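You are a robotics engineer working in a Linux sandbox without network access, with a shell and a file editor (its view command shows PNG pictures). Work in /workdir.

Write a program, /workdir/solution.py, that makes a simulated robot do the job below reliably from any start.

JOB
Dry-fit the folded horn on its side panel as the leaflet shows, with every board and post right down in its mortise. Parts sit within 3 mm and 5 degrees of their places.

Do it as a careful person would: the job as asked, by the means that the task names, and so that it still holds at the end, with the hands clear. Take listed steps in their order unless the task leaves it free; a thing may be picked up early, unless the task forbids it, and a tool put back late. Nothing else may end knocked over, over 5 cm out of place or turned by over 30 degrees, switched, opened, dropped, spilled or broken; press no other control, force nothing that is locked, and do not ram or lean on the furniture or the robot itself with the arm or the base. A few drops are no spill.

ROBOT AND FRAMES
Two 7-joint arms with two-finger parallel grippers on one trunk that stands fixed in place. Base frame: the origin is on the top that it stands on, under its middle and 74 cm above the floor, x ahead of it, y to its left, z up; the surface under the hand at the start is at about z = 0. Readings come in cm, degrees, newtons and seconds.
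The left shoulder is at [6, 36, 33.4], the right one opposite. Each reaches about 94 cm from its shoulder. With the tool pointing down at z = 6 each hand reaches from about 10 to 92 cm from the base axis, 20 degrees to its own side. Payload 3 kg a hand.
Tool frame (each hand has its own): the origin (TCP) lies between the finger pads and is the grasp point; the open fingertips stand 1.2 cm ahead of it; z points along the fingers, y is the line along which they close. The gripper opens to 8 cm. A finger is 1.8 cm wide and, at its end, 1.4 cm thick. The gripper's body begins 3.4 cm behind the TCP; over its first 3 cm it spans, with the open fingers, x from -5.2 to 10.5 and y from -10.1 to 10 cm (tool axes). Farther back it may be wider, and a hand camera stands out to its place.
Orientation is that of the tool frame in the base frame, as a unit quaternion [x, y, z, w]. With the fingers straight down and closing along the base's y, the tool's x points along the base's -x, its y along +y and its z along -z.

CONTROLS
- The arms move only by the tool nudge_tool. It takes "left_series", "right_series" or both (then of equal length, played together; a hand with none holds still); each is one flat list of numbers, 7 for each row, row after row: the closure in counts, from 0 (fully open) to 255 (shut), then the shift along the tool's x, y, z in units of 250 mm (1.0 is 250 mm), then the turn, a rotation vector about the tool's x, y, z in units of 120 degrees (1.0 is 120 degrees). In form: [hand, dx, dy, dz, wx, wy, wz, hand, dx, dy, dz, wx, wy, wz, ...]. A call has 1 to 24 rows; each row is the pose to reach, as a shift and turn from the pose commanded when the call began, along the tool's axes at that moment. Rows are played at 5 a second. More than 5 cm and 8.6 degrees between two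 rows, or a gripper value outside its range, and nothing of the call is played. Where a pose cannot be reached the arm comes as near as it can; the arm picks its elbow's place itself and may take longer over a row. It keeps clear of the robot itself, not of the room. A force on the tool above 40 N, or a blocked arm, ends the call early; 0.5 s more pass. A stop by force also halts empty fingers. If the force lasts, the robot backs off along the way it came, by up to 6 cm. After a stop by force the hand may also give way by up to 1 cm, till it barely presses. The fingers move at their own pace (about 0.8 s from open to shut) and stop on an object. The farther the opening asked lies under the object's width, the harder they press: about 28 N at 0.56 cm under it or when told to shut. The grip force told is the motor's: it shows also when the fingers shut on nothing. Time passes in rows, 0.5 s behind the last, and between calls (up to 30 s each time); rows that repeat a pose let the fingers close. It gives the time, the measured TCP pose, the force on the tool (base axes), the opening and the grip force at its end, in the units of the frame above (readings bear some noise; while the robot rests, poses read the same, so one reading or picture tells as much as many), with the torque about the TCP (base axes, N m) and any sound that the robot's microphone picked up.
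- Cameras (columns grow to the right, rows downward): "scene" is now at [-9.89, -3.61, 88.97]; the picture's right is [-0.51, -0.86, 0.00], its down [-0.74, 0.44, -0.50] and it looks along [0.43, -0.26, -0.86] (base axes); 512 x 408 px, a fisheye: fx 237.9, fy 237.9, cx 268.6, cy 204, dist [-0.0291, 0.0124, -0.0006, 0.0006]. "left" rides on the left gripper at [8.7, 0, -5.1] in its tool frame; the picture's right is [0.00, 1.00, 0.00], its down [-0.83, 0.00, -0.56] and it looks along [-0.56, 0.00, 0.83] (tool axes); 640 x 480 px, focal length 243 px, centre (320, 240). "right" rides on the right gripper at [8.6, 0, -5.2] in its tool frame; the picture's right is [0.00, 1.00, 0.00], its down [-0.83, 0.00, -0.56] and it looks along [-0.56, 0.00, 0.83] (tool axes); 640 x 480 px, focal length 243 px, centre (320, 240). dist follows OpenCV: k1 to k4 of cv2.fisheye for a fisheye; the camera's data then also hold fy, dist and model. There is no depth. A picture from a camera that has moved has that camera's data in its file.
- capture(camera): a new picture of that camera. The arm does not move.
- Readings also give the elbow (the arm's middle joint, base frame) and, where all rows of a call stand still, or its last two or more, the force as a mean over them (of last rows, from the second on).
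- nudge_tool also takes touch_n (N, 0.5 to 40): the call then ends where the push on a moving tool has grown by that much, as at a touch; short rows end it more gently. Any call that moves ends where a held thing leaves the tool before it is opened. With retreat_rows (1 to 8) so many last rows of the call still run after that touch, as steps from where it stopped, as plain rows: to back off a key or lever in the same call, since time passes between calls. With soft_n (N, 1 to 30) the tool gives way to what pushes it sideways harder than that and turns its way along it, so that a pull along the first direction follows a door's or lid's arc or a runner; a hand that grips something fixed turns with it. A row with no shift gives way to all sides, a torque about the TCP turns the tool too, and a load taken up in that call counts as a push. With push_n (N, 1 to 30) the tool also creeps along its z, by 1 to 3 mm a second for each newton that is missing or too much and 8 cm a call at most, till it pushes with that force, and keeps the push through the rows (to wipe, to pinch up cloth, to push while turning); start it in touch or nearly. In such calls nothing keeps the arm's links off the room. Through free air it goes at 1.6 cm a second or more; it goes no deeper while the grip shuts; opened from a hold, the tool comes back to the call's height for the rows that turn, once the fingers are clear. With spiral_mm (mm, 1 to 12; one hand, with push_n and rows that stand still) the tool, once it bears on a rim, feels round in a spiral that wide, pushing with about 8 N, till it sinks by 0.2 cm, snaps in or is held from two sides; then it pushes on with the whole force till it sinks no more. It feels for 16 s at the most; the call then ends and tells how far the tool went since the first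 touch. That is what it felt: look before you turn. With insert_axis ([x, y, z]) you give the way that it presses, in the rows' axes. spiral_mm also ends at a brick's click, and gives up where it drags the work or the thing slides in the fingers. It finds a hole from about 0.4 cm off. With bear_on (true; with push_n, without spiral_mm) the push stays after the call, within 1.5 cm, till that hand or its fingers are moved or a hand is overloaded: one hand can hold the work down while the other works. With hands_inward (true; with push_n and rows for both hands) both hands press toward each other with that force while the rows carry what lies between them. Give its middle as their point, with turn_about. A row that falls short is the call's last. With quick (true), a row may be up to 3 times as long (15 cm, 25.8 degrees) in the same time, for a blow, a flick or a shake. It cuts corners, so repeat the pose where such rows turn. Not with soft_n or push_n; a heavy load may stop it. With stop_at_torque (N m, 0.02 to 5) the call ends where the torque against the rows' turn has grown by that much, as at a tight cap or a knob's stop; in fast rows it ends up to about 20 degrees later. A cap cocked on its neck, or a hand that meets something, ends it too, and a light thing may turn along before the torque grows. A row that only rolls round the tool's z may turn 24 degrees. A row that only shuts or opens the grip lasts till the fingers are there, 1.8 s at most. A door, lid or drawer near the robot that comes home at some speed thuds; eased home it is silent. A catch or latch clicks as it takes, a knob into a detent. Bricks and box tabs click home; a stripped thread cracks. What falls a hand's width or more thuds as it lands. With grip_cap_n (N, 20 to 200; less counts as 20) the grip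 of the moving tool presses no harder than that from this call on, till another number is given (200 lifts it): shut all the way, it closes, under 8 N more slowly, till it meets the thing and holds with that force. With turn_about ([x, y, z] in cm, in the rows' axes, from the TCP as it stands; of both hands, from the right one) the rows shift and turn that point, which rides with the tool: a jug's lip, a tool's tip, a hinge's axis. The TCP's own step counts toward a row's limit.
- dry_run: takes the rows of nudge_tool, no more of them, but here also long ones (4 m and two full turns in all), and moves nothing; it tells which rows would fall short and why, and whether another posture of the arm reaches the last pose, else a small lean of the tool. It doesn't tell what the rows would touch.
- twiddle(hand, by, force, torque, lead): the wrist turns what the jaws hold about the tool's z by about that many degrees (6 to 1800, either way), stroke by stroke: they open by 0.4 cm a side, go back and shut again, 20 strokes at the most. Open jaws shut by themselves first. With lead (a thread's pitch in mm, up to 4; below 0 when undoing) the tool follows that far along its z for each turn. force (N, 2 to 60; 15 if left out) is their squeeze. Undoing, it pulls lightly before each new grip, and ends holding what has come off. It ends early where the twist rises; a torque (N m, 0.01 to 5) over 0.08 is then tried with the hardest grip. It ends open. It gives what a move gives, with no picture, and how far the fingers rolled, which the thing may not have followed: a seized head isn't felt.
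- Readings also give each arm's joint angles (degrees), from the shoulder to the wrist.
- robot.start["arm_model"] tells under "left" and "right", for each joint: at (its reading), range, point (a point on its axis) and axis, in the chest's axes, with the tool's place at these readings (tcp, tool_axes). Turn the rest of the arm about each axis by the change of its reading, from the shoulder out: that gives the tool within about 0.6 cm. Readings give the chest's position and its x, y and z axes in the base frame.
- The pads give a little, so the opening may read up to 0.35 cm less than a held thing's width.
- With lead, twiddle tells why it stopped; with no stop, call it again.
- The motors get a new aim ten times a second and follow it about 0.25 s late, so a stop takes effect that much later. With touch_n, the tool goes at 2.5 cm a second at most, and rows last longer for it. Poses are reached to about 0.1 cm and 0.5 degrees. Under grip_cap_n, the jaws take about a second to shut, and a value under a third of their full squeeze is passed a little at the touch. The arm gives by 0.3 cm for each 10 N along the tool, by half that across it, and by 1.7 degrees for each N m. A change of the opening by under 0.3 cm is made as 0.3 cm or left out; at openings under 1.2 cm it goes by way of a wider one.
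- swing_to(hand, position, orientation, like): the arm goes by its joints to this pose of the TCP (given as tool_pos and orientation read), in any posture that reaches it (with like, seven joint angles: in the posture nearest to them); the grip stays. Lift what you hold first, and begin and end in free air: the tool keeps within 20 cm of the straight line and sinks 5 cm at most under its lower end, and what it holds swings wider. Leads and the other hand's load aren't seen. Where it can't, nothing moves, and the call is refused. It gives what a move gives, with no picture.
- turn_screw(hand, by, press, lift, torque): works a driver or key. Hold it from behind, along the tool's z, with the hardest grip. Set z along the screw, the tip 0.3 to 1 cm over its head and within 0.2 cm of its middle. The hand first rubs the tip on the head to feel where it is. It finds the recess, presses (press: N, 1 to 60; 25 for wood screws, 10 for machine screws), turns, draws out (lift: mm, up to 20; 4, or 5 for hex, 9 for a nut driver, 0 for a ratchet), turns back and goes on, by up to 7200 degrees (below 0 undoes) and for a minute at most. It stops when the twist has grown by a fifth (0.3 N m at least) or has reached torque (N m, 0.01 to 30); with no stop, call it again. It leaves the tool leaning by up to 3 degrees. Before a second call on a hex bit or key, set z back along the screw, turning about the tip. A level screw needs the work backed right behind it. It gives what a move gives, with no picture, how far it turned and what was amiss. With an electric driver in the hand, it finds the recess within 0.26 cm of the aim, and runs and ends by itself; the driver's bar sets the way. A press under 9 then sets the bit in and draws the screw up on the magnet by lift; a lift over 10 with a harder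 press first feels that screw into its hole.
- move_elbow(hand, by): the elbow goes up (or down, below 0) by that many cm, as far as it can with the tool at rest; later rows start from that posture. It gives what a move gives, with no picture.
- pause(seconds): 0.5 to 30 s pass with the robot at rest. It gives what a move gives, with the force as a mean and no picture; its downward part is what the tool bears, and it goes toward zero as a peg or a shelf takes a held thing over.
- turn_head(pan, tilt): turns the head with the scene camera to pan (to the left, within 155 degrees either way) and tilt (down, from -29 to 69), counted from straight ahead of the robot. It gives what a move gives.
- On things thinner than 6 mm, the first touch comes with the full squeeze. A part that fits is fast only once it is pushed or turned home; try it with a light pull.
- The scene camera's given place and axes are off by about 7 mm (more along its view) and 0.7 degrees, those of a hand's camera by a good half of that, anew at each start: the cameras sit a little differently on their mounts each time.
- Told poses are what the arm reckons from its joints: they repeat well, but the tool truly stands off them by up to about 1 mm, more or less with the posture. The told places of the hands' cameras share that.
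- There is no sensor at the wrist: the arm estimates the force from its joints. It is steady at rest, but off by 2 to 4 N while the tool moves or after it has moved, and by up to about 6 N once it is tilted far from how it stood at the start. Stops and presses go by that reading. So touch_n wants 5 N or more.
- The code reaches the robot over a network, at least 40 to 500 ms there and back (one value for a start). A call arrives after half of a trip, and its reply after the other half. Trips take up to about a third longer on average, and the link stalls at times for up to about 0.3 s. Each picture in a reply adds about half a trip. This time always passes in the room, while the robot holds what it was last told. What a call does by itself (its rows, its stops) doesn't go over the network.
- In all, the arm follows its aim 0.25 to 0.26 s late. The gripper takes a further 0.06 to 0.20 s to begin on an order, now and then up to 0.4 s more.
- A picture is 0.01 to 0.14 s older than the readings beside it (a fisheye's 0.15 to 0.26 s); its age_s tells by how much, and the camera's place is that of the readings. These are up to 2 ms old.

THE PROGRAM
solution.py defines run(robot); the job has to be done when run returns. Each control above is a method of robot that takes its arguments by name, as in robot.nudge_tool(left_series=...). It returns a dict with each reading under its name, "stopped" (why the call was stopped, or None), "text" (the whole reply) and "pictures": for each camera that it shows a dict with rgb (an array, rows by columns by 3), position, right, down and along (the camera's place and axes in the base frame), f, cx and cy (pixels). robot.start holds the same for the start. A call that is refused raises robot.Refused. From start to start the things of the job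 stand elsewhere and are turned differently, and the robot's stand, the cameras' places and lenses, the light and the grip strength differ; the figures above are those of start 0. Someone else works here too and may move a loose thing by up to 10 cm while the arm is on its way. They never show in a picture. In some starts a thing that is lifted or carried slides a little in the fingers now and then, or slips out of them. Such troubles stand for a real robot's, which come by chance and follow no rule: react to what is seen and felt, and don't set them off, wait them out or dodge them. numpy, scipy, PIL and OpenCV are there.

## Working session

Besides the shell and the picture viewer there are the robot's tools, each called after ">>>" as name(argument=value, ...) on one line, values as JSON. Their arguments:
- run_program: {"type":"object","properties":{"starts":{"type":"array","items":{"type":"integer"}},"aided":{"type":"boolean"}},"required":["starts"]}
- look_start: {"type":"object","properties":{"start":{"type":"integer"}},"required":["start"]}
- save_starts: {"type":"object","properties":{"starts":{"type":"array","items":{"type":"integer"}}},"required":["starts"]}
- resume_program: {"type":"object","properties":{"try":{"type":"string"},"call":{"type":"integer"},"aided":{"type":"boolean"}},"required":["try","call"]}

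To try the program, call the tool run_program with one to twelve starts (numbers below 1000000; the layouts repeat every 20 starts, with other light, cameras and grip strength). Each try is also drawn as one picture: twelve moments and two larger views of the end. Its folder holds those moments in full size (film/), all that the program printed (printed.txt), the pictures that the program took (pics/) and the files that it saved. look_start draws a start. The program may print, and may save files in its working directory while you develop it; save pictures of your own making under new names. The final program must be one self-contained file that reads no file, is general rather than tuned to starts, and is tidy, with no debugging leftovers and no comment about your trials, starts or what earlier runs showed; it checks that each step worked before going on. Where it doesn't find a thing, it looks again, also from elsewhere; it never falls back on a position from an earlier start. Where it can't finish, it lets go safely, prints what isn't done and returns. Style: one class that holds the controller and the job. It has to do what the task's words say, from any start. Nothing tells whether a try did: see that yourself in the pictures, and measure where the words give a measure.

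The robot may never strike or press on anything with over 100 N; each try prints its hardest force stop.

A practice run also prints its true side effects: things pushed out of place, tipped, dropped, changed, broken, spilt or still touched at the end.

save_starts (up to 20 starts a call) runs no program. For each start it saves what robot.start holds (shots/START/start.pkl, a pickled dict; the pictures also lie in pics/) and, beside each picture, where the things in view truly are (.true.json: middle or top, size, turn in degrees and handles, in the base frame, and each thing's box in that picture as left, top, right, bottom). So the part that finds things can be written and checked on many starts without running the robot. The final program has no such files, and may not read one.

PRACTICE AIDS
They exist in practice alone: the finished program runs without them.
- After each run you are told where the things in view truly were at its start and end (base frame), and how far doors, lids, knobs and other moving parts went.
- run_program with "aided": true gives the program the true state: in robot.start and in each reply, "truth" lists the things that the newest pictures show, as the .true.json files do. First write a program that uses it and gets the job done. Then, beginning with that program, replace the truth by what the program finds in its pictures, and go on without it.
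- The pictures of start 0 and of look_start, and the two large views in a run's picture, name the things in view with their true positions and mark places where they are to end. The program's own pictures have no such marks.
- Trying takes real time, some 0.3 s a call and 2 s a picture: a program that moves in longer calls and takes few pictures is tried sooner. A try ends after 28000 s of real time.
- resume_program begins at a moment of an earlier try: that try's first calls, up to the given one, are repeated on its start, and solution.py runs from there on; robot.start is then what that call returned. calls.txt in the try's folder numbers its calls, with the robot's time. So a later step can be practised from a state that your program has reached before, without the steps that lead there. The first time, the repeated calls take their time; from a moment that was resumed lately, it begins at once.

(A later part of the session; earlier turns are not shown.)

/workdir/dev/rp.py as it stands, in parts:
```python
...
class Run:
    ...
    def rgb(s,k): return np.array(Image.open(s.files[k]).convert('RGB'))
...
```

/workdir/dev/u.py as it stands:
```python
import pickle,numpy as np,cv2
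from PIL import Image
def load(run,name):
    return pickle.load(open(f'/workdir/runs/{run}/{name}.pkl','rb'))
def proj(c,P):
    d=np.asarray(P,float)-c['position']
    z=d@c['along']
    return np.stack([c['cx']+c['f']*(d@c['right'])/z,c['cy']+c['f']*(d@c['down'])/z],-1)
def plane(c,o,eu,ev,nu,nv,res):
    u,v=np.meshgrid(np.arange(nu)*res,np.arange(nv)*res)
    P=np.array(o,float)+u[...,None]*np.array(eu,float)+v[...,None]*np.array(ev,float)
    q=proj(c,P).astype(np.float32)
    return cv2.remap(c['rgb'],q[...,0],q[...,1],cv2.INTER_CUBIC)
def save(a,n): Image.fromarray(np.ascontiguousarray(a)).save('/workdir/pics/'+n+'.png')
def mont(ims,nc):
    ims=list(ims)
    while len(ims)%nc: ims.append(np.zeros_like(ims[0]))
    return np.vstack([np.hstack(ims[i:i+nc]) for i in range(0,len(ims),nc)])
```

>>> run_program(starts=[40,41,42,43,44,45,46,47,48,49], aided=true)

```text
start 40: the program ran to its end; ended at 599 s after 371 calls; force stops 0; side effects: none; picture: runs/012_start40/film.png
truly, at the start (base frame, cm): spine board middle [39.0, 11.4, 5.0], turned 0.0 degrees; long divider middle [39.0, 4.2, 5.0], turned 0.0 degrees; medium divider middle [39.0, -48.2, 5.0], turned 0.0 degrees; short divider middle [34.0, -44.6, 5.0], turned 0.0 degrees; deflector board middle [34.0, 0.6, 5.0], turned 0.0 degrees; baffle board middle [39.0, -51.8, 5.0], turned 0.0 degrees; end board middle [39.0, 7.8, 5.0], turned 0.0 degrees; end board middle [39.0, -55.4, 5.0], turned 0.0 degrees; beech brace post middle [46.0, 0.6, 5.0], turned 90.0 degrees; beech brace post middle [46.0, -44.6, 5.0], turned 90.0 degrees; leaflet middle [62.9, -22.7, 13.3], turned -89.0 degrees; mortised side panel middle [39.0, -22.0, 0.8], turned -90.0 degrees; ceramic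 resistor middle [47.5, 26.0, 1.5], turned -90.0 degrees; red capacitor middle [47.6, 34.0, 2.5], turned -90.0 degrees; ceramic resistor middle [41.8, 26.0, 1.5], turned -90.0 degrees; yellow capacitor middle [41.8, 34.0, 2.2], turned -90.0 degrees
truly, at the end (base frame, cm): spine board middle [48.9, -22.1, 5.3], turned -90.0 degrees; long divider middle [38.0, -16.1, 5.3], turned 0.0 degrees; medium divider middle [41.3, -19.9, 5.3], turned 5.0 degrees; short divider middle [35.5, -25.6, 5.3], turned 5.0 degrees; deflector board middle [45.1, -32.2, 5.3], turned 45.0 degrees; baffle board middle [29.2, -17.8, 5.3], turned -90.0 degrees; end board middle [38.5, -7.4, 5.0], turned 0.0 degrees; end board middle [39.0, -55.4, 5.0], turned 0.0 degrees; beech brace post middle [33.5, -31.0, 5.3], turned 90.0 degrees; beech brace post middle [42.5, -12.2, 5.3], turned 94.0 degrees; crossover board middle [39.0, 57.0, 2.7], turned -90.0 degrees; leaflet middle [63.8, 57.0, 13.3], turned -90.0 degrees; large copper coil middle [47.0, 79.0, 1.3], turned 90.0 degrees
Stopped: not found standing: end board. Not fitted: end board, end board.
[280s #51] SLID post [-0.14 -0.25 -2.34 -0.03  1.37 -2.39]
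[454s #75] STOP left transfer stopped in row 11 (left hand): the held thing left the tool; the commanded pose is now the
[454s #75] ASTRAY end board
[482s #79] ASTRAY end board
[504s #83] ASTRAY end board

start 41: the program ran to its end; ended at 573 s after 344 calls; force stops 0; side effects: none; picture: runs/012_start41/film.png
truly, at the start (base frame, cm): spine board middle [34.0, 11.4, 5.0], turned 0.0 degrees; long divider middle [34.0, 4.2, 5.0], turned 0.0 degrees; medium divider middle [34.0, -48.2, 5.0], turned 0.0 degrees; short divider middle [29.0, -44.6, 5.0], turned 0.0 degrees; deflector board middle [29.0, 0.6, 5.0], turned 0.0 degrees; baffle board middle [34.0, -51.8, 5.0], turned 0.0 degrees; end board middle [34.0, 7.8, 5.0], turned 0.0 degrees; end board middle [34.0, -55.4, 5.0], turned 0.0 degrees; beech brace post middle [41.0, 0.6, 5.0], turned 90.0 degrees; beech brace post middle [41.0, -44.6, 5.0], turned 90.0 degrees; leaflet middle [59.3, -29.3, 13.3], turned -89.0 degrees; mortised side panel middle [34.0, -22.0, 0.8], turned -90.0 degrees; ceramic resistor middle [42.5, 26.0, 1.5], turned -90.0 degrees; ceramic resistor middle [36.8, 26.0, 1.5], turned -90.0 degrees; red capacitor middle [42.6, 34.0, 2.5], turned -90.0 degrees
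truly, at the end (base frame, cm): spine board middle [43.8, -22.1, 5.3], turned -90.0 degrees; long divider middle [32.8, -16.1, 5.3], turned 0.0 degrees; medium divider middle [36.3, -20.0, 5.3], turned 5.0 degrees; short divider middle [30.5, -25.6, 5.3], turned 5.0 degrees; deflector board middle [40.1, -32.2, 5.3], turned 45.0 degrees; baffle board middle [24.1, -17.7, 5.3], turned -90.0 degrees; end board middle [33.9, -35.9, 5.3], turned 0.0 degrees; end board middle [34.0, -8.2, 5.3], turned 0.0 degrees; beech brace post middle [28.5, -31.0, 5.3], turned 87.0 degrees; beech brace post middle [37.5, -12.2, 5.3], turned 90.0 degrees; leaflet middle [58.8, 57.0, 13.3], turned -90.0 degrees; crossover board middle [34.0, 57.0, 2.7], turned -90.0 degrees; large copper coil middle [42.0, 79.0, 1.3], turned 90.0 degrees
All boards and posts are down in their mortises.

start 42: the program ran to its end; ended at 520 s after 320 calls; force stops 0; side effects: none; picture: runs/012_start42/film.png
truly, at the start (base frame, cm): spine board middle [29.0, 16.4, 5.0], turned 0.0 degrees; long divider middle [29.0, 9.2, 5.0], turned 0.0 degrees; medium divider middle [29.0, -43.2, 5.0], turned 0.0 degrees; short divider middle [24.0, -39.6, 5.0], turned 0.0 degrees; deflector board middle [24.0, 5.6, 5.0], turned 0.0 degrees; baffle board middle [29.0, -46.8, 5.0], turned 0.0 degrees; end board middle [29.0, 12.8, 5.0], turned 0.0 degrees; end board middle [29.0, -50.4, 5.0], turned 0.0 degrees; beech brace post middle [36.0, 5.6, 5.0], turned 90.0 degrees; beech brace post middle [36.0, -39.6, 5.0], turned 90.0 degrees; leaflet middle [54.3, -14.0, 13.3], turned -90.0 degrees; ceramic resistor middle [37.5, 31.0, 1.5], turned -90.0 degrees; ceramic resistor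 middle [31.8, 31.0, 1.5], turned -90.0 degrees; mortised side panel middle [29.0, -17.0, 0.8], turned -90.0 degrees; red capacitor middle [37.6, 39.0, 2.5], turned -90.0 degrees; yellow capacitor middle [31.9, 39.0, 2.2], turned -90.0 degrees
truly, at the end (base frame, cm): spine board middle [38.9, -17.0, 5.3], turned 90.0 degrees; long divider middle [27.9, -11.1, 5.3], turned 0.0 degrees; medium divider middle [31.3, -14.9, 5.3], turned 5.0 degrees; short divider middle [25.5, -20.6, 5.3], turned 5.0 degrees; deflector board middle [35.2, -27.1, 5.3], turned -135.0 degrees; baffle board middle [19.2, -12.7, 5.3], turned -90.0 degrees; end board middle [29.0, -30.9, 5.3], turned 0.0 degrees; end board middle [29.0, -3.1, 5.3], turned 0.0 degrees; beech brace post middle [23.5, -26.0, 5.3], turned 94.0 degrees; beech brace post middle [32.5, -7.1, 5.3], turned 120.0 degrees; leaflet middle [53.9, 62.0, 13.3], turned -90.0 degrees; crossover board middle [29.0, 62.0, 2.7], turned -90.0 degrees; red capacitor middle [37.6, 39.0, 2.5], turned -90.0 degrees; yellow capacitor middle [31.9, 39.0, 2.2], turned -90.0 degrees
All boards and posts are down in their mortises.
[330s #56] SLID post [ 0.    0.   -1.84  0.    0.   -0.  ]
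[417s #69] SLID baffle [-0.   -0.   -0.91  0.    0.    0.  ]

start 43: the program ran to its end; ended at 353 s after 226 calls; force stops 0; side effects: none; picture: runs/012_start43/film.png
truly, at the start (base frame, cm): spine board middle [39.0, 26.4, 5.0], turned 0.0 degrees; long divider middle [39.0, 19.2, 5.0], turned 0.0 degrees; medium divider middle [39.0, -33.2, 5.0], turned 0.0 degrees; short divider middle [34.0, -29.6, 5.0], turned 0.0 degrees; deflector board middle [34.0, 15.6, 5.0], turned 0.0 degrees; baffle board middle [39.0, -36.8, 5.0], turned 0.0 degrees; end board middle [39.0, 22.8, 5.0], turned 0.0 degrees; end board middle [39.0, -40.4, 5.0], turned 0.0 degrees; beech brace post middle [46.0, 15.6, 5.0], turned 90.0 degrees; beech brace post middle [46.0, -29.6, 5.0], turned 90.0 degrees; leaflet middle [63.8, -5.1, 13.3], turned -93.0 degrees; ceramic resistor middle [47.5, 41.0, 1.5], turned -90.0 degrees; red capacitor middle [47.6, 49.0, 2.5], turned -90.0 degrees; ceramic resistor middle [41.8, 41.0, 1.5], turned -90.0 degrees; yellow capacitor middle [41.9, 49.0, 2.2], turned -90.0 degrees; mortised side panel middle [39.0, -7.0, 0.8], turned -90.0 degrees
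truly, at the end (base frame, cm): spine board middle [48.8, -7.1, 5.3], turned -90.0 degrees; long divider middle [37.9, -1.1, 5.3], turned 0.0 degrees; medium divider middle [41.2, -4.9, 5.3], turned 5.0 degrees; short divider middle [35.5, -10.6, 5.3], turned 5.0 degrees; deflector board middle [45.1, -17.2, 5.3], turned 45.0 degrees; baffle board middle [38.9, -36.8, 5.0], turned 0.0 degrees; end board middle [39.0, 22.8, 5.0], turned 0.0 degrees; end board middle [39.0, -40.4, 5.0], turned 0.0 degrees; beech brace post middle [42.5, 2.9, 5.3], turned 90.0 degrees; beech brace post middle [33.5, -16.0, 5.3], turned 90.0 degrees; mortised side panel middle [39.0, -7.0, 0.8], turned -90.0 degrees; yellow capacitor middle [41.9, 49.0, 2.2], turned -90.0 degrees; crossover board middle [39.0, 72.0, 2.7], turned -90.0 degrees; red capacitor middle [47.6, 49.0, 2.5], turned -90.0 degrees; leaflet middle [63.8, -5.1, 13.3], turned -93.0 degrees; leaflet middle [63.9, 72.0, 13.3], turned -90.0 degrees
Stopped: the way of the baffle is blocked. Not fitted: baffle, end board, end board.

start 44: the program ran to its end; ended at 587 s after 305 calls; force stops 0; side effects: none; picture: runs/012_start44/film.png
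truly, at the start (base frame, cm): spine board middle [39.0, 6.4, 5.0], turned 0.0 degrees; long divider middle [39.0, -0.8, 5.0], turned 0.0 degrees; medium divider middle [39.0, -53.2, 5.0], turned 0.0 degrees; short divider middle [34.0, -49.6, 5.0], turned 0.0 degrees; deflector board middle [34.0, -4.4, 5.0], turned 0.0 degrees; baffle board middle [39.0, -56.8, 5.0], turned 0.0 degrees; end board middle [39.0, 2.8, 5.0], turned 0.0 degrees; end board middle [39.0, -60.4, 5.0], turned 0.0 degrees; beech brace post middle [46.0, -4.4, 5.0], turned 90.0 degrees; beech brace post middle [46.0, -49.6, 5.0], turned 90.0 degrees; leaflet middle [63.0, -30.1, 13.3], turned -89.0 degrees; mortised side panel middle [39.0, -27.0, 0.8], turned -90.0 degrees; ceramic resistor middle [47.5, 21.0, 1.5], turned -90.0 degrees; red capacitor middle [47.6, 29.0, 2.5], turned -90.0 degrees
truly, at the end (base frame, cm): spine board middle [48.9, -27.0, 5.3], turned 90.0 degrees; long divider middle [37.9, -21.1, 5.3], turned 0.0 degrees; medium divider middle [41.3, -24.9, 5.3], turned 5.0 degrees; short divider middle [35.5, -30.6, 5.3], turned 5.0 degrees; deflector board middle [45.2, -37.1, 5.3], turned 45.0 degrees; baffle board middle [29.2, -22.8, 5.3], turned -90.0 degrees; end board middle [39.0, -13.2, 5.3], turned 0.0 degrees; end board middle [39.1, -40.9, 5.3], turned 0.0 degrees; beech brace post middle [33.6, -36.0, 5.3], turned 89.0 degrees; beech brace post middle [42.5, -17.1, 5.3], turned 91.0 degrees; crossover board middle [39.0, 52.0, 2.7], turned -90.0 degrees; large copper coil middle [47.0, 74.0, 1.3], turned 90.0 degrees; leaflet middle [63.8, 52.0, 13.3], turned -90.0 degrees
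All boards and posts are down in their mortises.

start 45: the program ran to its end; ended at 485 s after 310 calls; force stops 0; side effects: none; picture: runs/012_start45/film.png
truly, at the start (base frame, cm): spine board middle [34.0, 21.4, 5.0], turned 0.0 degrees; long divider middle [34.0, 14.2, 5.0], turned 0.0 degrees; medium divider middle [34.0, -38.2, 5.0], turned 0.0 degrees; short divider middle [29.0, -34.6, 5.0], turned 0.0 degrees; deflector board middle [29.0, 10.6, 5.0], turned 0.0 degrees; baffle board middle [34.0, -41.8, 5.0], turned 0.0 degrees; end board middle [34.0, 17.8, 5.0], turned 0.0 degrees; end board middle [34.0, -45.4, 5.0], turned 0.0 degrees; beech brace post middle [41.0, 10.6, 5.0], turned 90.0 degrees; beech brace post middle [41.0, -34.6, 5.0], turned 90.0 degrees; leaflet middle [59.2, -5.2, 13.3], turned -90.0 degrees; ceramic resistor middle [42.5, 36.0, 1.5], turned -90.0 degrees; ceramic resistor middle [36.8, 36.0, 1.5], turned -90.0 degrees; red capacitor middle [42.6, 44.0, 2.5], turned -90.0 degrees; yellow capacitor middle [36.8, 44.0, 2.2], turned -90.0 degrees; mortised side panel middle [34.0, -12.0, 0.8], turned -90.0 degrees
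truly, at the end (base frame, cm): spine board middle [43.8, -12.0, 5.3], turned -90.0 degrees; long divider middle [32.8, -6.1, 5.3], turned 0.0 degrees; medium divider middle [36.2, -9.9, 5.3], turned 5.0 degrees; short divider middle [30.4, -15.6, 5.3], turned 5.0 degrees; deflector board middle [40.1, -22.1, 5.3], turned 45.0 degrees; baffle board middle [24.1, -7.7, 5.3], turned -90.0 degrees; end board middle [34.0, -25.9, 5.3], turned 0.0 degrees; end board middle [34.0, 1.8, 5.3], turned 0.0 degrees; beech brace post middle [28.5, -21.0, 5.3], turned 90.0 degrees; beech brace post middle [37.5, -2.1, 5.3], turned 90.0 degrees; leaflet middle [58.8, 67.0, 13.3], turned -90.0 degrees; crossover board middle [34.0, 67.0, 2.7], turned -90.0 degrees; yellow capacitor middle [36.8, 44.0, 2.2], turned -90.0 degrees; red capacitor middle [42.6, 44.0, 2.5], turned -90.0 degrees
All boards and posts are down in their mortises.

start 46: the program ran to its end; ended at 604 s after 355 calls; force stops 0; side effects: none; picture: runs/012_start46/film.png
truly, at the start (base frame, cm): spine board middle [29.0, 16.4, 5.0], turned 0.0 degrees; long divider middle [29.0, 9.2, 5.0], turned 0.0 degrees; medium divider middle [29.0, -43.2, 5.0], turned 0.0 degrees; short divider middle [24.0, -39.6, 5.0], turned 0.0 degrees; deflector board middle [24.0, 5.6, 5.0], turned 0.0 degrees; baffle board middle [29.0, -46.8, 5.0], turned 0.0 degrees; end board middle [29.0, 12.8, 5.0], turned 0.0 degrees; end board middle [29.0, -50.4, 5.0], turned 0.0 degrees; beech brace post middle [36.0, 5.6, 5.0], turned 90.0 degrees; beech brace post middle [36.0, -39.6, 5.0], turned 90.0 degrees; leaflet middle [54.7, -16.2, 13.3], turned -91.0 degrees; mortised side panel middle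 [29.0, -17.0, 0.8], turned -90.0 degrees; ceramic resistor middle [37.5, 31.0, 1.5], turned -90.0 degrees; ceramic resistor middle [31.8, 31.0, 1.5], turned -90.0 degrees
truly, at the end (base frame, cm): spine board middle [38.9, -17.1, 5.3], turned 90.0 degrees; long divider middle [27.9, -11.1, 5.3], turned 0.0 degrees; medium divider middle [31.3, -14.9, 5.3], turned 5.0 degrees; short divider middle [25.5, -20.6, 5.3], turned 5.0 degrees; deflector board middle [35.0, -27.2, 5.3], turned -135.0 degrees; baffle board middle [19.2, -12.7, 5.3], turned -90.0 degrees; end board middle [29.0, -30.9, 5.3], turned 0.0 degrees; end board middle [29.1, -3.2, 5.3], turned 0.0 degrees; beech brace post middle [23.5, -26.0, 5.3], turned 91.0 degrees; beech brace post middle [32.5, -7.1, 5.3], turned 121.0 degrees; leaflet middle [53.9, 62.0, 13.3], turned -90.0 degrees; crossover board middle [29.0, 62.0, 2.7], turned -90.0 degrees; red capacitor middle [37.6, 39.0, 2.5], turned -90.0 degrees; yellow capacitor middle [31.9, 39.0, 2.2], turned -90.0 degrees; large copper coil middle [37.0, 84.0, 1.3], turned 90.0 degrees
All boards and posts are down in their mortises.

start 47: the program ran to its end; ended at 463 s after 306 calls; force stops 0; side effects: none; picture: runs/012_start47/film.png
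truly, at the start (base frame, cm): spine board middle [34.0, 6.4, 5.0], turned 0.0 degrees; long divider middle [34.0, -0.8, 5.0], turned 0.0 degrees; medium divider middle [34.0, -53.2, 5.0], turned 0.0 degrees; short divider middle [29.0, -49.6, 5.0], turned 0.0 degrees; deflector board middle [29.0, -4.4, 5.0], turned 0.0 degrees; baffle board middle [34.0, -56.8, 5.0], turned 0.0 degrees; end board middle [34.0, 2.8, 5.0], turned 0.0 degrees; end board middle [34.0, -60.4, 5.0], turned 0.0 degrees; beech brace post middle [41.0, -4.4, 5.0], turned 90.0 degrees; beech brace post middle [41.0, -49.6, 5.0], turned 90.0 degrees; leaflet middle [59.1, -27.7, 13.3], turned -92.0 degrees; mortised side panel middle [34.0, -27.0, 0.8], turned -90.0 degrees; ceramic resistor middle [42.5, 21.0, 1.5], turned -90.0 degrees; ceramic resistor middle [36.8, 21.0, 1.5], turned -90.0 degrees; red capacitor middle [42.6, 29.0, 2.5], turned -90.0 degrees; yellow capacitor middle [36.9, 29.0, 2.2], turned -90.0 degrees
truly, at the end (base frame, cm): spine board middle [43.9, -27.0, 5.3], turned -90.0 degrees; long divider middle [32.9, -21.1, 5.3], turned 0.0 degrees; medium divider middle [36.3, -24.9, 5.3], turned 5.0 degrees; short divider middle [30.5, -30.6, 5.3], turned 5.0 degrees; deflector board middle [40.1, -37.1, 5.3], turned 45.0 degrees; baffle board middle [24.2, -22.7, 5.3], turned -90.0 degrees; end board middle [34.0, -13.2, 5.3], turned 0.0 degrees; end board middle [34.0, -40.9, 5.3], turned 0.0 degrees; beech brace post middle [28.5, -36.0, 5.3], turned 89.0 degrees; beech brace post middle [37.5, -17.1, 5.3], turned 91.0 degrees; leaflet middle [58.8, 52.0, 13.3], turned -90.0 degrees; crossover board middle [34.0, 52.0, 2.7], turned -90.0 degrees; large copper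 coil middle [42.0, 74.0, 1.3], turned 90.0 degrees; small copper coil middle [42.0, 82.5, 1.0], turned 90.0 degrees
All boards and posts are down in their mortises.

start 48: the program ran to its end; ended at 573 s after 361 calls; force stops 0; side effects: none; picture: runs/012_start48/film.png
truly, at the start (base frame, cm): spine board middle [39.0, 6.4, 5.0], turned 0.0 degrees; long divider middle [39.0, -0.8, 5.0], turned 0.0 degrees; medium divider middle [39.0, -53.2, 5.0], turned 0.0 degrees; short divider middle [34.0, -49.6, 5.0], turned 0.0 degrees; deflector board middle [34.0, -4.4, 5.0], turned 0.0 degrees; baffle board middle [39.0, -56.8, 5.0], turned 0.0 degrees; end board middle [39.0, 2.8, 5.0], turned 0.0 degrees; end board middle [39.0, -60.4, 5.0], turned 0.0 degrees; beech brace post middle [46.0, -4.4, 5.0], turned 90.0 degrees; beech brace post middle [46.0, -49.6, 5.0], turned 90.0 degrees; leaflet middle [63.4, -28.1, 13.3], turned -90.0 degrees; ceramic resistor middle [47.5, 21.0, 1.5], turned -90.0 degrees; ceramic resistor middle [41.8, 21.0, 1.5], turned -90.0 degrees; mortised side panel middle [39.0, -27.0, 0.8], turned -90.0 degrees; red capacitor middle [47.6, 29.0, 2.5], turned -90.0 degrees; yellow capacitor middle [41.9, 29.0, 2.2], turned -90.0 degrees
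truly, at the end (base frame, cm): spine board middle [48.9, -27.0, 5.3], turned 90.0 degrees; long divider middle [37.9, -21.1, 5.3], turned 0.0 degrees; medium divider middle [41.3, -24.9, 5.3], turned 5.0 degrees; short divider middle [35.6, -30.6, 5.3], turned 5.0 degrees; deflector board middle [45.2, -37.1, 5.3], turned 45.0 degrees; baffle board middle [29.2, -22.7, 5.3], turned -90.0 degrees; end board middle [38.9, -12.3, 4.9], turned 0.0 degrees; end board middle [39.0, -60.4, 5.0], turned 0.0 degrees; beech brace post middle [33.5, -36.0, 5.3], turned 89.0 degrees; beech brace post middle [42.5, -17.1, 5.3], turned 91.0 degrees; crossover board middle [39.0, 52.0, 2.7], turned -90.0 degrees; large copper coil middle [47.0, 74.0, 1.3], turned 90.0 degrees; leaflet middle [63.8, 52.0, 13.3], turned -90.0 degrees
Stopped: not found standing: end board. Not fitted: end board, end board.
[392s #68] STOP left transfer stopped in row 12 (left hand): the held thing left the tool; the commanded pose is now the
[392s #68] ASTRAY baffle
[477s #81] STOP left transfer stopped in row 9 (left hand): the held thing left the tool; the commanded pose is now the 
[477s #81] ASTRAY end board

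start 49: the program ran to its end; ended at 483 s after 278 calls; force stops 0; side effects: none; picture: runs/012_start49/film.png
truly, at the start (base frame, cm): spine board middle [39.0, 21.4, 5.0], turned 0.0 degrees; long divider middle [39.0, 14.2, 5.0], turned 0.0 degrees; medium divider middle [39.0, -38.2, 5.0], turned 0.0 degrees; short divider middle [34.0, -34.6, 5.0], turned 0.0 degrees; deflector board middle [34.0, 10.6, 5.0], turned 0.0 degrees; baffle board middle [39.0, -41.8, 5.0], turned 0.0 degrees; end board middle [39.0, 17.8, 5.0], turned 0.0 degrees; end board middle [39.0, -45.4, 5.0], turned 0.0 degrees; beech brace post middle [46.0, 10.6, 5.0], turned 90.0 degrees; beech brace post middle [46.0, -34.6, 5.0], turned 90.0 degrees; leaflet middle [63.7, -13.9, 13.3], turned -87.0 degrees; ceramic resistor middle [47.5, 36.0, 1.5], turned -90.0 degrees; ceramic resistor middle [41.8, 36.0, 1.5], turned -90.0 degrees; red capacitor middle [47.6, 44.0, 2.5], turned -90.0 degrees; terminal plug middle [36.1, 36.0, 1.7], turned -90.0 degrees; yellow capacitor middle [41.8, 44.0, 2.2], turned -90.0 degrees
truly, at the end (base frame, cm): spine board middle [48.8, -12.0, 5.3], turned -90.0 degrees; long divider middle [37.9, -6.0, 5.3], turned 0.0 degrees; medium divider middle [41.3, -9.9, 5.3], turned 5.0 degrees; short divider middle [35.5, -15.5, 5.3], turned 5.0 degrees; deflector board middle [45.1, -22.1, 5.3], turned 45.0 degrees; baffle board middle [29.2, -7.7, 5.3], turned -90.0 degrees; end board middle [39.0, 1.9, 5.3], turned 0.0 degrees; end board middle [39.0, -25.9, 5.3], turned 0.0 degrees; beech brace post middle [42.5, -2.1, 5.3], turned 89.0 degrees; beech brace post middle [33.5, -21.0, 5.3], turned 89.0 degrees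; crossover board middle [39.0, 67.0, 2.7], turned -90.0 degrees; leaflet middle [63.8, 67.0, 13.3], turned -90.0 degrees; blue capacitor middle [36.0, 44.0, 2.0], turned -90.0 degrees; yellow capacitor middle [41.8, 44.0, 2.2], turned -90.0 degrees; cartridge fuse middle [30.3, 44.0, 1.8], turned -90.0 degrees; red capacitor middle [47.6, 44.0, 2.5], turned -90.0 degrees
All boards and posts are down in their mortises.
```

```bash
cd /workdir; for s in 40 43 48; do echo == $s; grep -v "in hand\|   truth" runs/012_start$s/notes.txt | tail -24 | cut -c1-190; done; grep -h "STOP\|SOUND" runs/012_*/notes.txt | cut -c1-200; grep -h insert runs/012_*/notes.txt | grep -v "insert 0 0" | cut -c1-120
```

```text
== 40
[376s #65] moved baffle [-0.35  0.01  0.01  0.    3.36  0.08]
[382s #66] moved baffle [ 0.08 -0.    0.    0.   -0.74 -0.02]
[382s #66] insert 0 0 [ 0.1  -0.06  0.12  0.71 -0.13  0.13] [-2.9, -2.6, 13.2]
[391s #67] inspect baffle right [0.27 0.01 0.01 0.23 0.   0.  ] 0.89
[391s #67] plan baffle left (180, 0, (0.0), 0, 2.7)
[401s #68] inspect baffle left [ 0.28 -0.02  0.01 -0.12  0.    0.  ] 0.91
[418s #69] carry 18 rows 4.3 s
[426s #72] insert 0 0 [-0.07 -0.09  0.09  0.06  0.16 -0.28] [0.3, 3.0, 10.1]
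[435s #73] inspect baffle left [-0.01 -0.03  0.01  0.19  0.    0.  ] 0.86
[435s #73] plan end board left (0, 0, (0.0), 0, 2.7)
[439s #74] inspect end board left [0.03 0.05 0.08 0.1  0.   0.  ] 0.93
[454s #75] carry 11 rows 2.7 s
[454s #75] STOP left transfer stopped in row 11 (left hand): the held thing left the tool; the commanded pose is now the measured one
[454s #75] ASTRAY end board
[465s #78] found end board [-0.53 13.55 -1.13 -0.2   0.    0.  ] 0.71
[465s #78] plan end board left (0, 0, (0.0), 0, 2.7)
[469s #79] inspect end board left [ 0.05  0.02 -0.21  0.25  0.    0.  ] 0.65
[476s #79] STOP left take stopped in row 4 (left hand): the force on the tool changed by as much as was asked; the commanded pose now lies on the row's line, as far along as th
[482s #79] ASTRAY end board
[488s #82] found end board [-2.35 13.53 -1.01 -0.33  0.    0.  ] 0.59
[488s #82] plan end board left (0, 0, (0.0), 0, 2.7)
[491s #83] inspect end board left [-0.05  0.03  0.07  0.35  0.    0.  ] 0.68
[498s #83] STOP left take stopped in row 6 (left hand): the force on the tool changed by as much as was asked; the commanded pose now lies on the row's line, as far along as th
[504s #83] ASTRAY end board
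== 43
[224s #43] carry 15 rows 3.6 s
[226s #45] moved deflector [ 0.19 -0.    0.    0.   -1.85 -0.02]
[232s #46] moved deflector [-0.19  0.    0.    0.    1.85  0.02]
[232s #46] insert 0 0 [-0.17 -0.01 -0.03  0.14  1.39  0.26] [-2.7, 3.9, 7.7]
[240s #47] inspect deflector left [-0.03 -0.02  0.06  0.23  0.    0.  ] 0.98
[240s #47] plan post left (300, 0, 0, 0, 2.7)
[244s #48] inspect post left [ 0.02  0.01 -0.03 -0.    0.    0.  ] 0.9
[257s #49] carry 10 rows 2.6 s
[265s #52] insert 0 0 [ 0.06 -0.   -0.02 -0.1   0.   -0.  ] [0.9, 1.1, 10.3]
[273s #53] inspect post left [ 0.05 -0.03  0.    0.    0.    0.  ] 0.94
[273s #53] plan post right (30, 0, 0, 0, 2.7)
[281s #54] inspect post right [ 0.02 -0.02  0.05 -0.    0.    0.  ] 0.87
[295s #55] carry 11 rows 2.8 s
[303s #58] insert 0 0 [ 0.02  0.01 -0.    0.22  0.08 -0.14] [-2.7, -3.7, 14.3]
[311s #59] inspect post right [ 0.04  0.01 -0.01  0.    0.    0.  ] 0.82
[315s #60] baffle [np.float32(0.012896323), np.float32(0.13839795)]
[315s #60] plan baffle right (0, 0, (0.0), 0, 2.7)
[325s #60] STOP right travel stopped in row 14 (right hand): the arm was blocked (forearm on something outside); the commanded pose is now the measured one
[326s #61] inspect baffle right [-0.01  0.01  0.08 -0.1   0.    0.  ] 0.9
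[338s #62] carry 18 rows 2.3 s
[338s #62] STOP right transfer stopped in row 3 (right hand): the arm was blocked (forearm on something outside); the commanded pose is now the measured one
[344s #63] STOP right let_go stopped in row 23 (right hand): the force on the tool changed by as much as was asked; the commanded pose now lies on the row's line, as far along as 
[351s #63] STOP right withdraw stopped in row 3 (right hand): the arm was blocked (forearm on something outside); the commanded pose is now the measured one
[353s #63] STOP right park stopped in row 3 (right hand): the arm was blocked; the commanded pose is now the measured one
== 48
[360s #65] insert 0 0 [-0.07 -0.02 -0.07 -0.19  0.    0.34] [-2.9, -3.3, 8.0]
[368s #66] inspect baffle right [-0.09  0.08  0.09 -0.02  0.    0.  ] 0.88
[368s #66] plan baffle left (180, 0, (0.0), 0, 2.7)
[378s #67] inspect baffle left [-0.16  0.09  0.02  0.02  0.    0.  ] 0.86
[392s #68] carry 18 rows 2.9 s
[392s #68] STOP left transfer stopped in row 12 (left hand): the held thing left the tool; the commanded pose is now the measured one
[392s #68] SOUND ['heard: thud']
[392s #68] ASTRAY baffle
[400s #71] found baffle [ -8.15  17.22  -0.12 122.86   0.     0.  ] 0.82
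[412s #72] baffle [np.float32(0.058596004), np.float32(0.013839528)]
[412s #72] plan baffle left (180, 0, (0.0), 0, 2.7)
[422s #73] inspect baffle left [-0.    0.01  0.13 -0.5   0.    0.  ] 0.85
[436s #74] carry 11 rows 2.9 s
[444s #76] STOP left insert stopped in row 10 (left hand): the force on the tool changed by as much as was asked; the commanded pose now lies on the row's line, as far along as t
[444s #77] insert 0 0 [-0.07 -0.06  0.43 -0.    0.29  0.07] [-0.3, -0.9, 1.2]
[451s #78] moved baffle [ 0.1  -0.    0.    0.   -0.97 -0.  ]
[451s #78] insert 0.2 0 [ 0.17 -0.04  0.08  0.08 -1.08 -0.02] [0.0, -4.4, 11.2]
[459s #79] inspect baffle left [ 0.04 -0.03  0.05  0.14  0.    0.  ] 0.89
[459s #79] plan end board left (0, 0, (0.0), 0, 2.7)
[464s #80] inspect end board left [0.   0.01 0.03 0.02 0.   0.  ] 0.99
[477s #81] carry 11 rows 2.4 s
[477s #81] STOP left transfer stopped in row 9 (left hand): the held thing left the tool; the commanded pose is now the measured one
[477s #81] SOUND ['heard: thud']
[477s #81] ASTRAY end board
[329s #58] STOP left insert stopped in row 8 (left hand): the force on the tool changed by as much as was asked; the commanded pose now lies on the row's line, as far along as th
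[454s #75] STOP left transfer stopped in row 11 (left hand): the held thing left the tool; the commanded pose is now the measured one
[476s #79] STOP left take stopped in row 4 (left hand): the force on the tool changed by as much as was asked; the commanded pose now lies on the row's line, as far along as th
[498s #83] STOP left take stopped in row 6 (left hand): the force on the tool changed by as much as was asked; the commanded pose now lies on the row's line, as far along as th
[207s #39] STOP right insert stopped in row 7 (right hand): the force on the tool changed by as much as was asked; the commanded pose now lies on the row's line, as far along as t
[214s #40] STOP right insert stopped in row 7 (right hand): the force on the tool changed by as much as was asked; the commanded pose now lies on the row's line, as far along as t
[515s #83] STOP right insert stopped in row 7 (right hand): the force on the tool changed by as much as was asked; the commanded pose now lies on the row's line, as far along as t
[425s #70] STOP left insert stopped in row 8 (left hand): the force on the tool changed by as much as was asked; the commanded pose now lies on the row's line, as far along as th
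[325s #60] STOP right travel stopped in row 14 (right hand): the arm was blocked (forearm on something outside); the commanded pose is now the measured one
[338s #62] STOP right transfer stopped in row 3 (right hand): the arm was blocked (forearm on something outside); the commanded pose is now the measured one
[344s #63] STOP right let_go stopped in row 23 (right hand): the force on the tool changed by as much as was asked; the commanded pose now lies on the row's line, as far along as 
[351s #63] STOP right withdraw stopped in row 3 (right hand): the arm was blocked (forearm on something outside); the commanded pose is now the measured one
[353s #63] STOP right park stopped in row 3 (right hand): the arm was blocked; the commanded pose is now the measured one
[101s #21] STOP right insert stopped in row 8 (right hand): the force on the tool changed by as much as was asked; the commanded pose now lies on the row's line, as far along as t
[312s #51] STOP right insert stopped in row 9 (right hand): the force on the tool changed by as much as was asked; the commanded pose now lies on the row's line, as far along as t
[319s #52] STOP right insert stopped in row 8 (right hand): the force on the tool changed by as much as was asked; the commanded pose now lies on the row's line, as far along as t
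[163s #33] STOP right insert stopped in row 9 (right hand): the force on the tool changed by as much as was asked; the commanded pose now lies on the row's line, as far along as t
[256s #51] STOP right insert stopped in row 9 (right hand): the force on the tool changed by as much as was asked; the commanded pose now lies on the row's line, as far along as t
[382s #70] STOP left insert stopped in row 9 (left hand): the force on the tool changed by as much as was asked; the commanded pose now lies on the row's line, as far along as th
[452s #82] STOP right insert stopped in row 10 (right hand): the force on the tool changed by as much as was asked; the commanded pose now lies on the row's line, as far along as 
[392s #68] STOP left transfer stopped in row 12 (left hand): the held thing left the tool; the commanded pose is now the measured one
[392s #68] SOUND ['heard: thud']
[444s #76] STOP left insert stopped in row 10 (left hand): the force on the tool changed by as much as was asked; the commanded pose now lies on the row's line, as far along as t
[477s #81] STOP left transfer stopped in row 9 (left hand): the held thing left the tool; the commanded pose is now the measured one
[477s #81] SOUND ['heard: thud']
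[104s #23] insert -0.2 0 [-0.09  0.07 -0.02  0.08 -0.28  0.  ] [-1.6, 2.3, 7.8]
[329s #58] STOP left insert stopped in row 8 (left hand): the force on the tool changed by as much as was asked; the com
[207s #39] STOP right insert stopped in row 7 (right hand): the force on the tool changed by as much as was asked; the c
[214s #40] STOP right insert stopped in row 7 (right hand): the force on the tool changed by as much as was asked; the c
[214s #41] insert 0.2 0 [ 0.28  0.02  0.57 -0.11 -0.13  0.11] [0.8, 2.0, 1.4]
[222s #42] insert -0.2 0 [-0.23  0.01  0.06 -0.06  1.67 -0.32] [-1.3, -0.2, 16.8]
[342s #61] insert 0.2 0 [ 0.06  0.01  0.42 -0.31  0.6   1.16] [-2.3, 4.7, 11.2]
[351s #62] insert -0.2 0 [-0.28 -0.12  0.58 -0.32  0.14  0.68] [-0.4, 2.1, 14.3]
[360s #63] insert 0.4 0 [ 0.33 -0.1   0.56 -0.22  0.17  0.42] [-0.3, 4.6, 13.9]
[369s #64] insert -0.4 0 [-0.46 -0.08  0.55  0.04 -0.09  0.55] [-0.2, 5.1, 12.5]
[515s #83] STOP right insert stopped in row 7 (right hand): the force on the tool changed by as much as was asked; the c
[425s #70] STOP left insert stopped in row 8 (left hand): the force on the tool changed by as much as was asked; the com
[101s #21] STOP right insert stopped in row 8 (right hand): the force on the tool changed by as much as was asked; the c
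[312s #51] STOP right insert stopped in row 9 (right hand): the force on the tool changed by as much as was asked; the c
[319s #52] STOP right insert stopped in row 8 (right hand): the force on the tool changed by as much as was asked; the c
[319s #53] insert 0.2 0 [ 0.15 -0.02  0.43  0.18  0.67 -0.76] [-0.6, 0.3, -0.5]
[327s #54] insert -0.2 0 [-0.08  0.04 -0.07 -0.11 -0.31 -0.07] [-0.4, -0.7, 9.1]
[377s #61] insert 0.2 0 [-0.03  0.02  0.47  0.03  1.69  0.85] [-3.1, 2.4, 13.0]
[385s #62] insert -0.2 0 [-0.12  0.    0.45 -0.3   0.3   0.13] [-0.5, 3.7, 10.4]
[394s #63] insert 0.4 0 [ 0.41 -0.1   0.6  -0.27  0.25 -0.17] [-0.2, 3.1, 12.2]
[403s #64] insert -0.4 0 [-0.45 -0.06  0.56  0.21  1.18  0.4 ] [0.6, 3.6, 15.3]
[163s #33] STOP right insert stopped in row 9 (right hand): the force on the tool changed by as much as was asked; the c
[256s #51] STOP right insert stopped in row 9 (right hand): the force on the tool changed by as much as was asked; the c
[382s #70] STOP left insert stopped in row 9 (left hand): the force on the tool changed by as much as was asked; the com
[452s #82] STOP right insert stopped in row 10 (right hand): the force on the tool changed by as much as was asked; the 
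[444s #76] STOP left insert stopped in row 10 (left hand): the force on the tool changed by as much as was asked; the co
[451s #78] insert 0.2 0 [ 0.17 -0.04  0.08  0.08 -1.08 -0.02] [0.0, -4.4, 11.2]
```

```bash
cd /workdir/dev; cat > v1.py <<'E'
from rp import *
ims=[]
for run,ks in (('012_start40',(76,78,83)),('012_start48',(69,82,84))):
    r=Run(run)
    for k in ks:
        ims.append(r.rgb(k)[::-1,::-1][40:440,60:580])
        print(k,[ (t['name'],t['centre'],t['yaw'],t['tilt']) for t in r.log[k]['truth'] if t.get('tilt',0)>1 and 'board' in t['name']])
save(mont(ims,3),'a')
E
python3 v1.py; grep -n "" ../runs/012_start43/calls.txt | sed -n 195,215p | cut -c1-250
```

```text
76 [('end board', [38.5, -7.1, 4.9], 0.0, 18)]
78 [('end board', [38.5, -7.1, 4.9], 0.0, 18)]
83 [('end board', [38.5, -7.2, 4.9], 0.0, 18)]
69 [('baffle board', [30.7, -9.9, 5.8], -58.0, 2)]
82 [('end board', [38.9, -12.3, 4.9], 0.0, 16)]
84 [('end board', [38.9, -12.3, 4.9], 0.0, 16)]
195:195 297.5 s capture
196:196 299.1 s nudge_tool
197:197 300.1 s nudge_tool
198:198 303.1 s nudge_tool
199:199 303.1 s capture
200:200 304.5 s nudge_tool
201:201 305.9 s nudge_tool
202:202 308.1 s nudge_tool
203:203 309.3 s nudge_tool
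204:204 310.9 s nudge_tool
205:205 310.9 s capture
206:206 315.2 s nudge_tool
207:207 315.3 s capture
208:208 320.7 s nudge_tool
209:209 324.9 s nudge_tool
210:210 326.1 s nudge_tool
211:211 326.1 s capture
212:212 327.6 s nudge_tool
213:213 329.1 s nudge_tool
214:214 330.5 s nudge_tool
215:215 332.5 s nudge_tool
```

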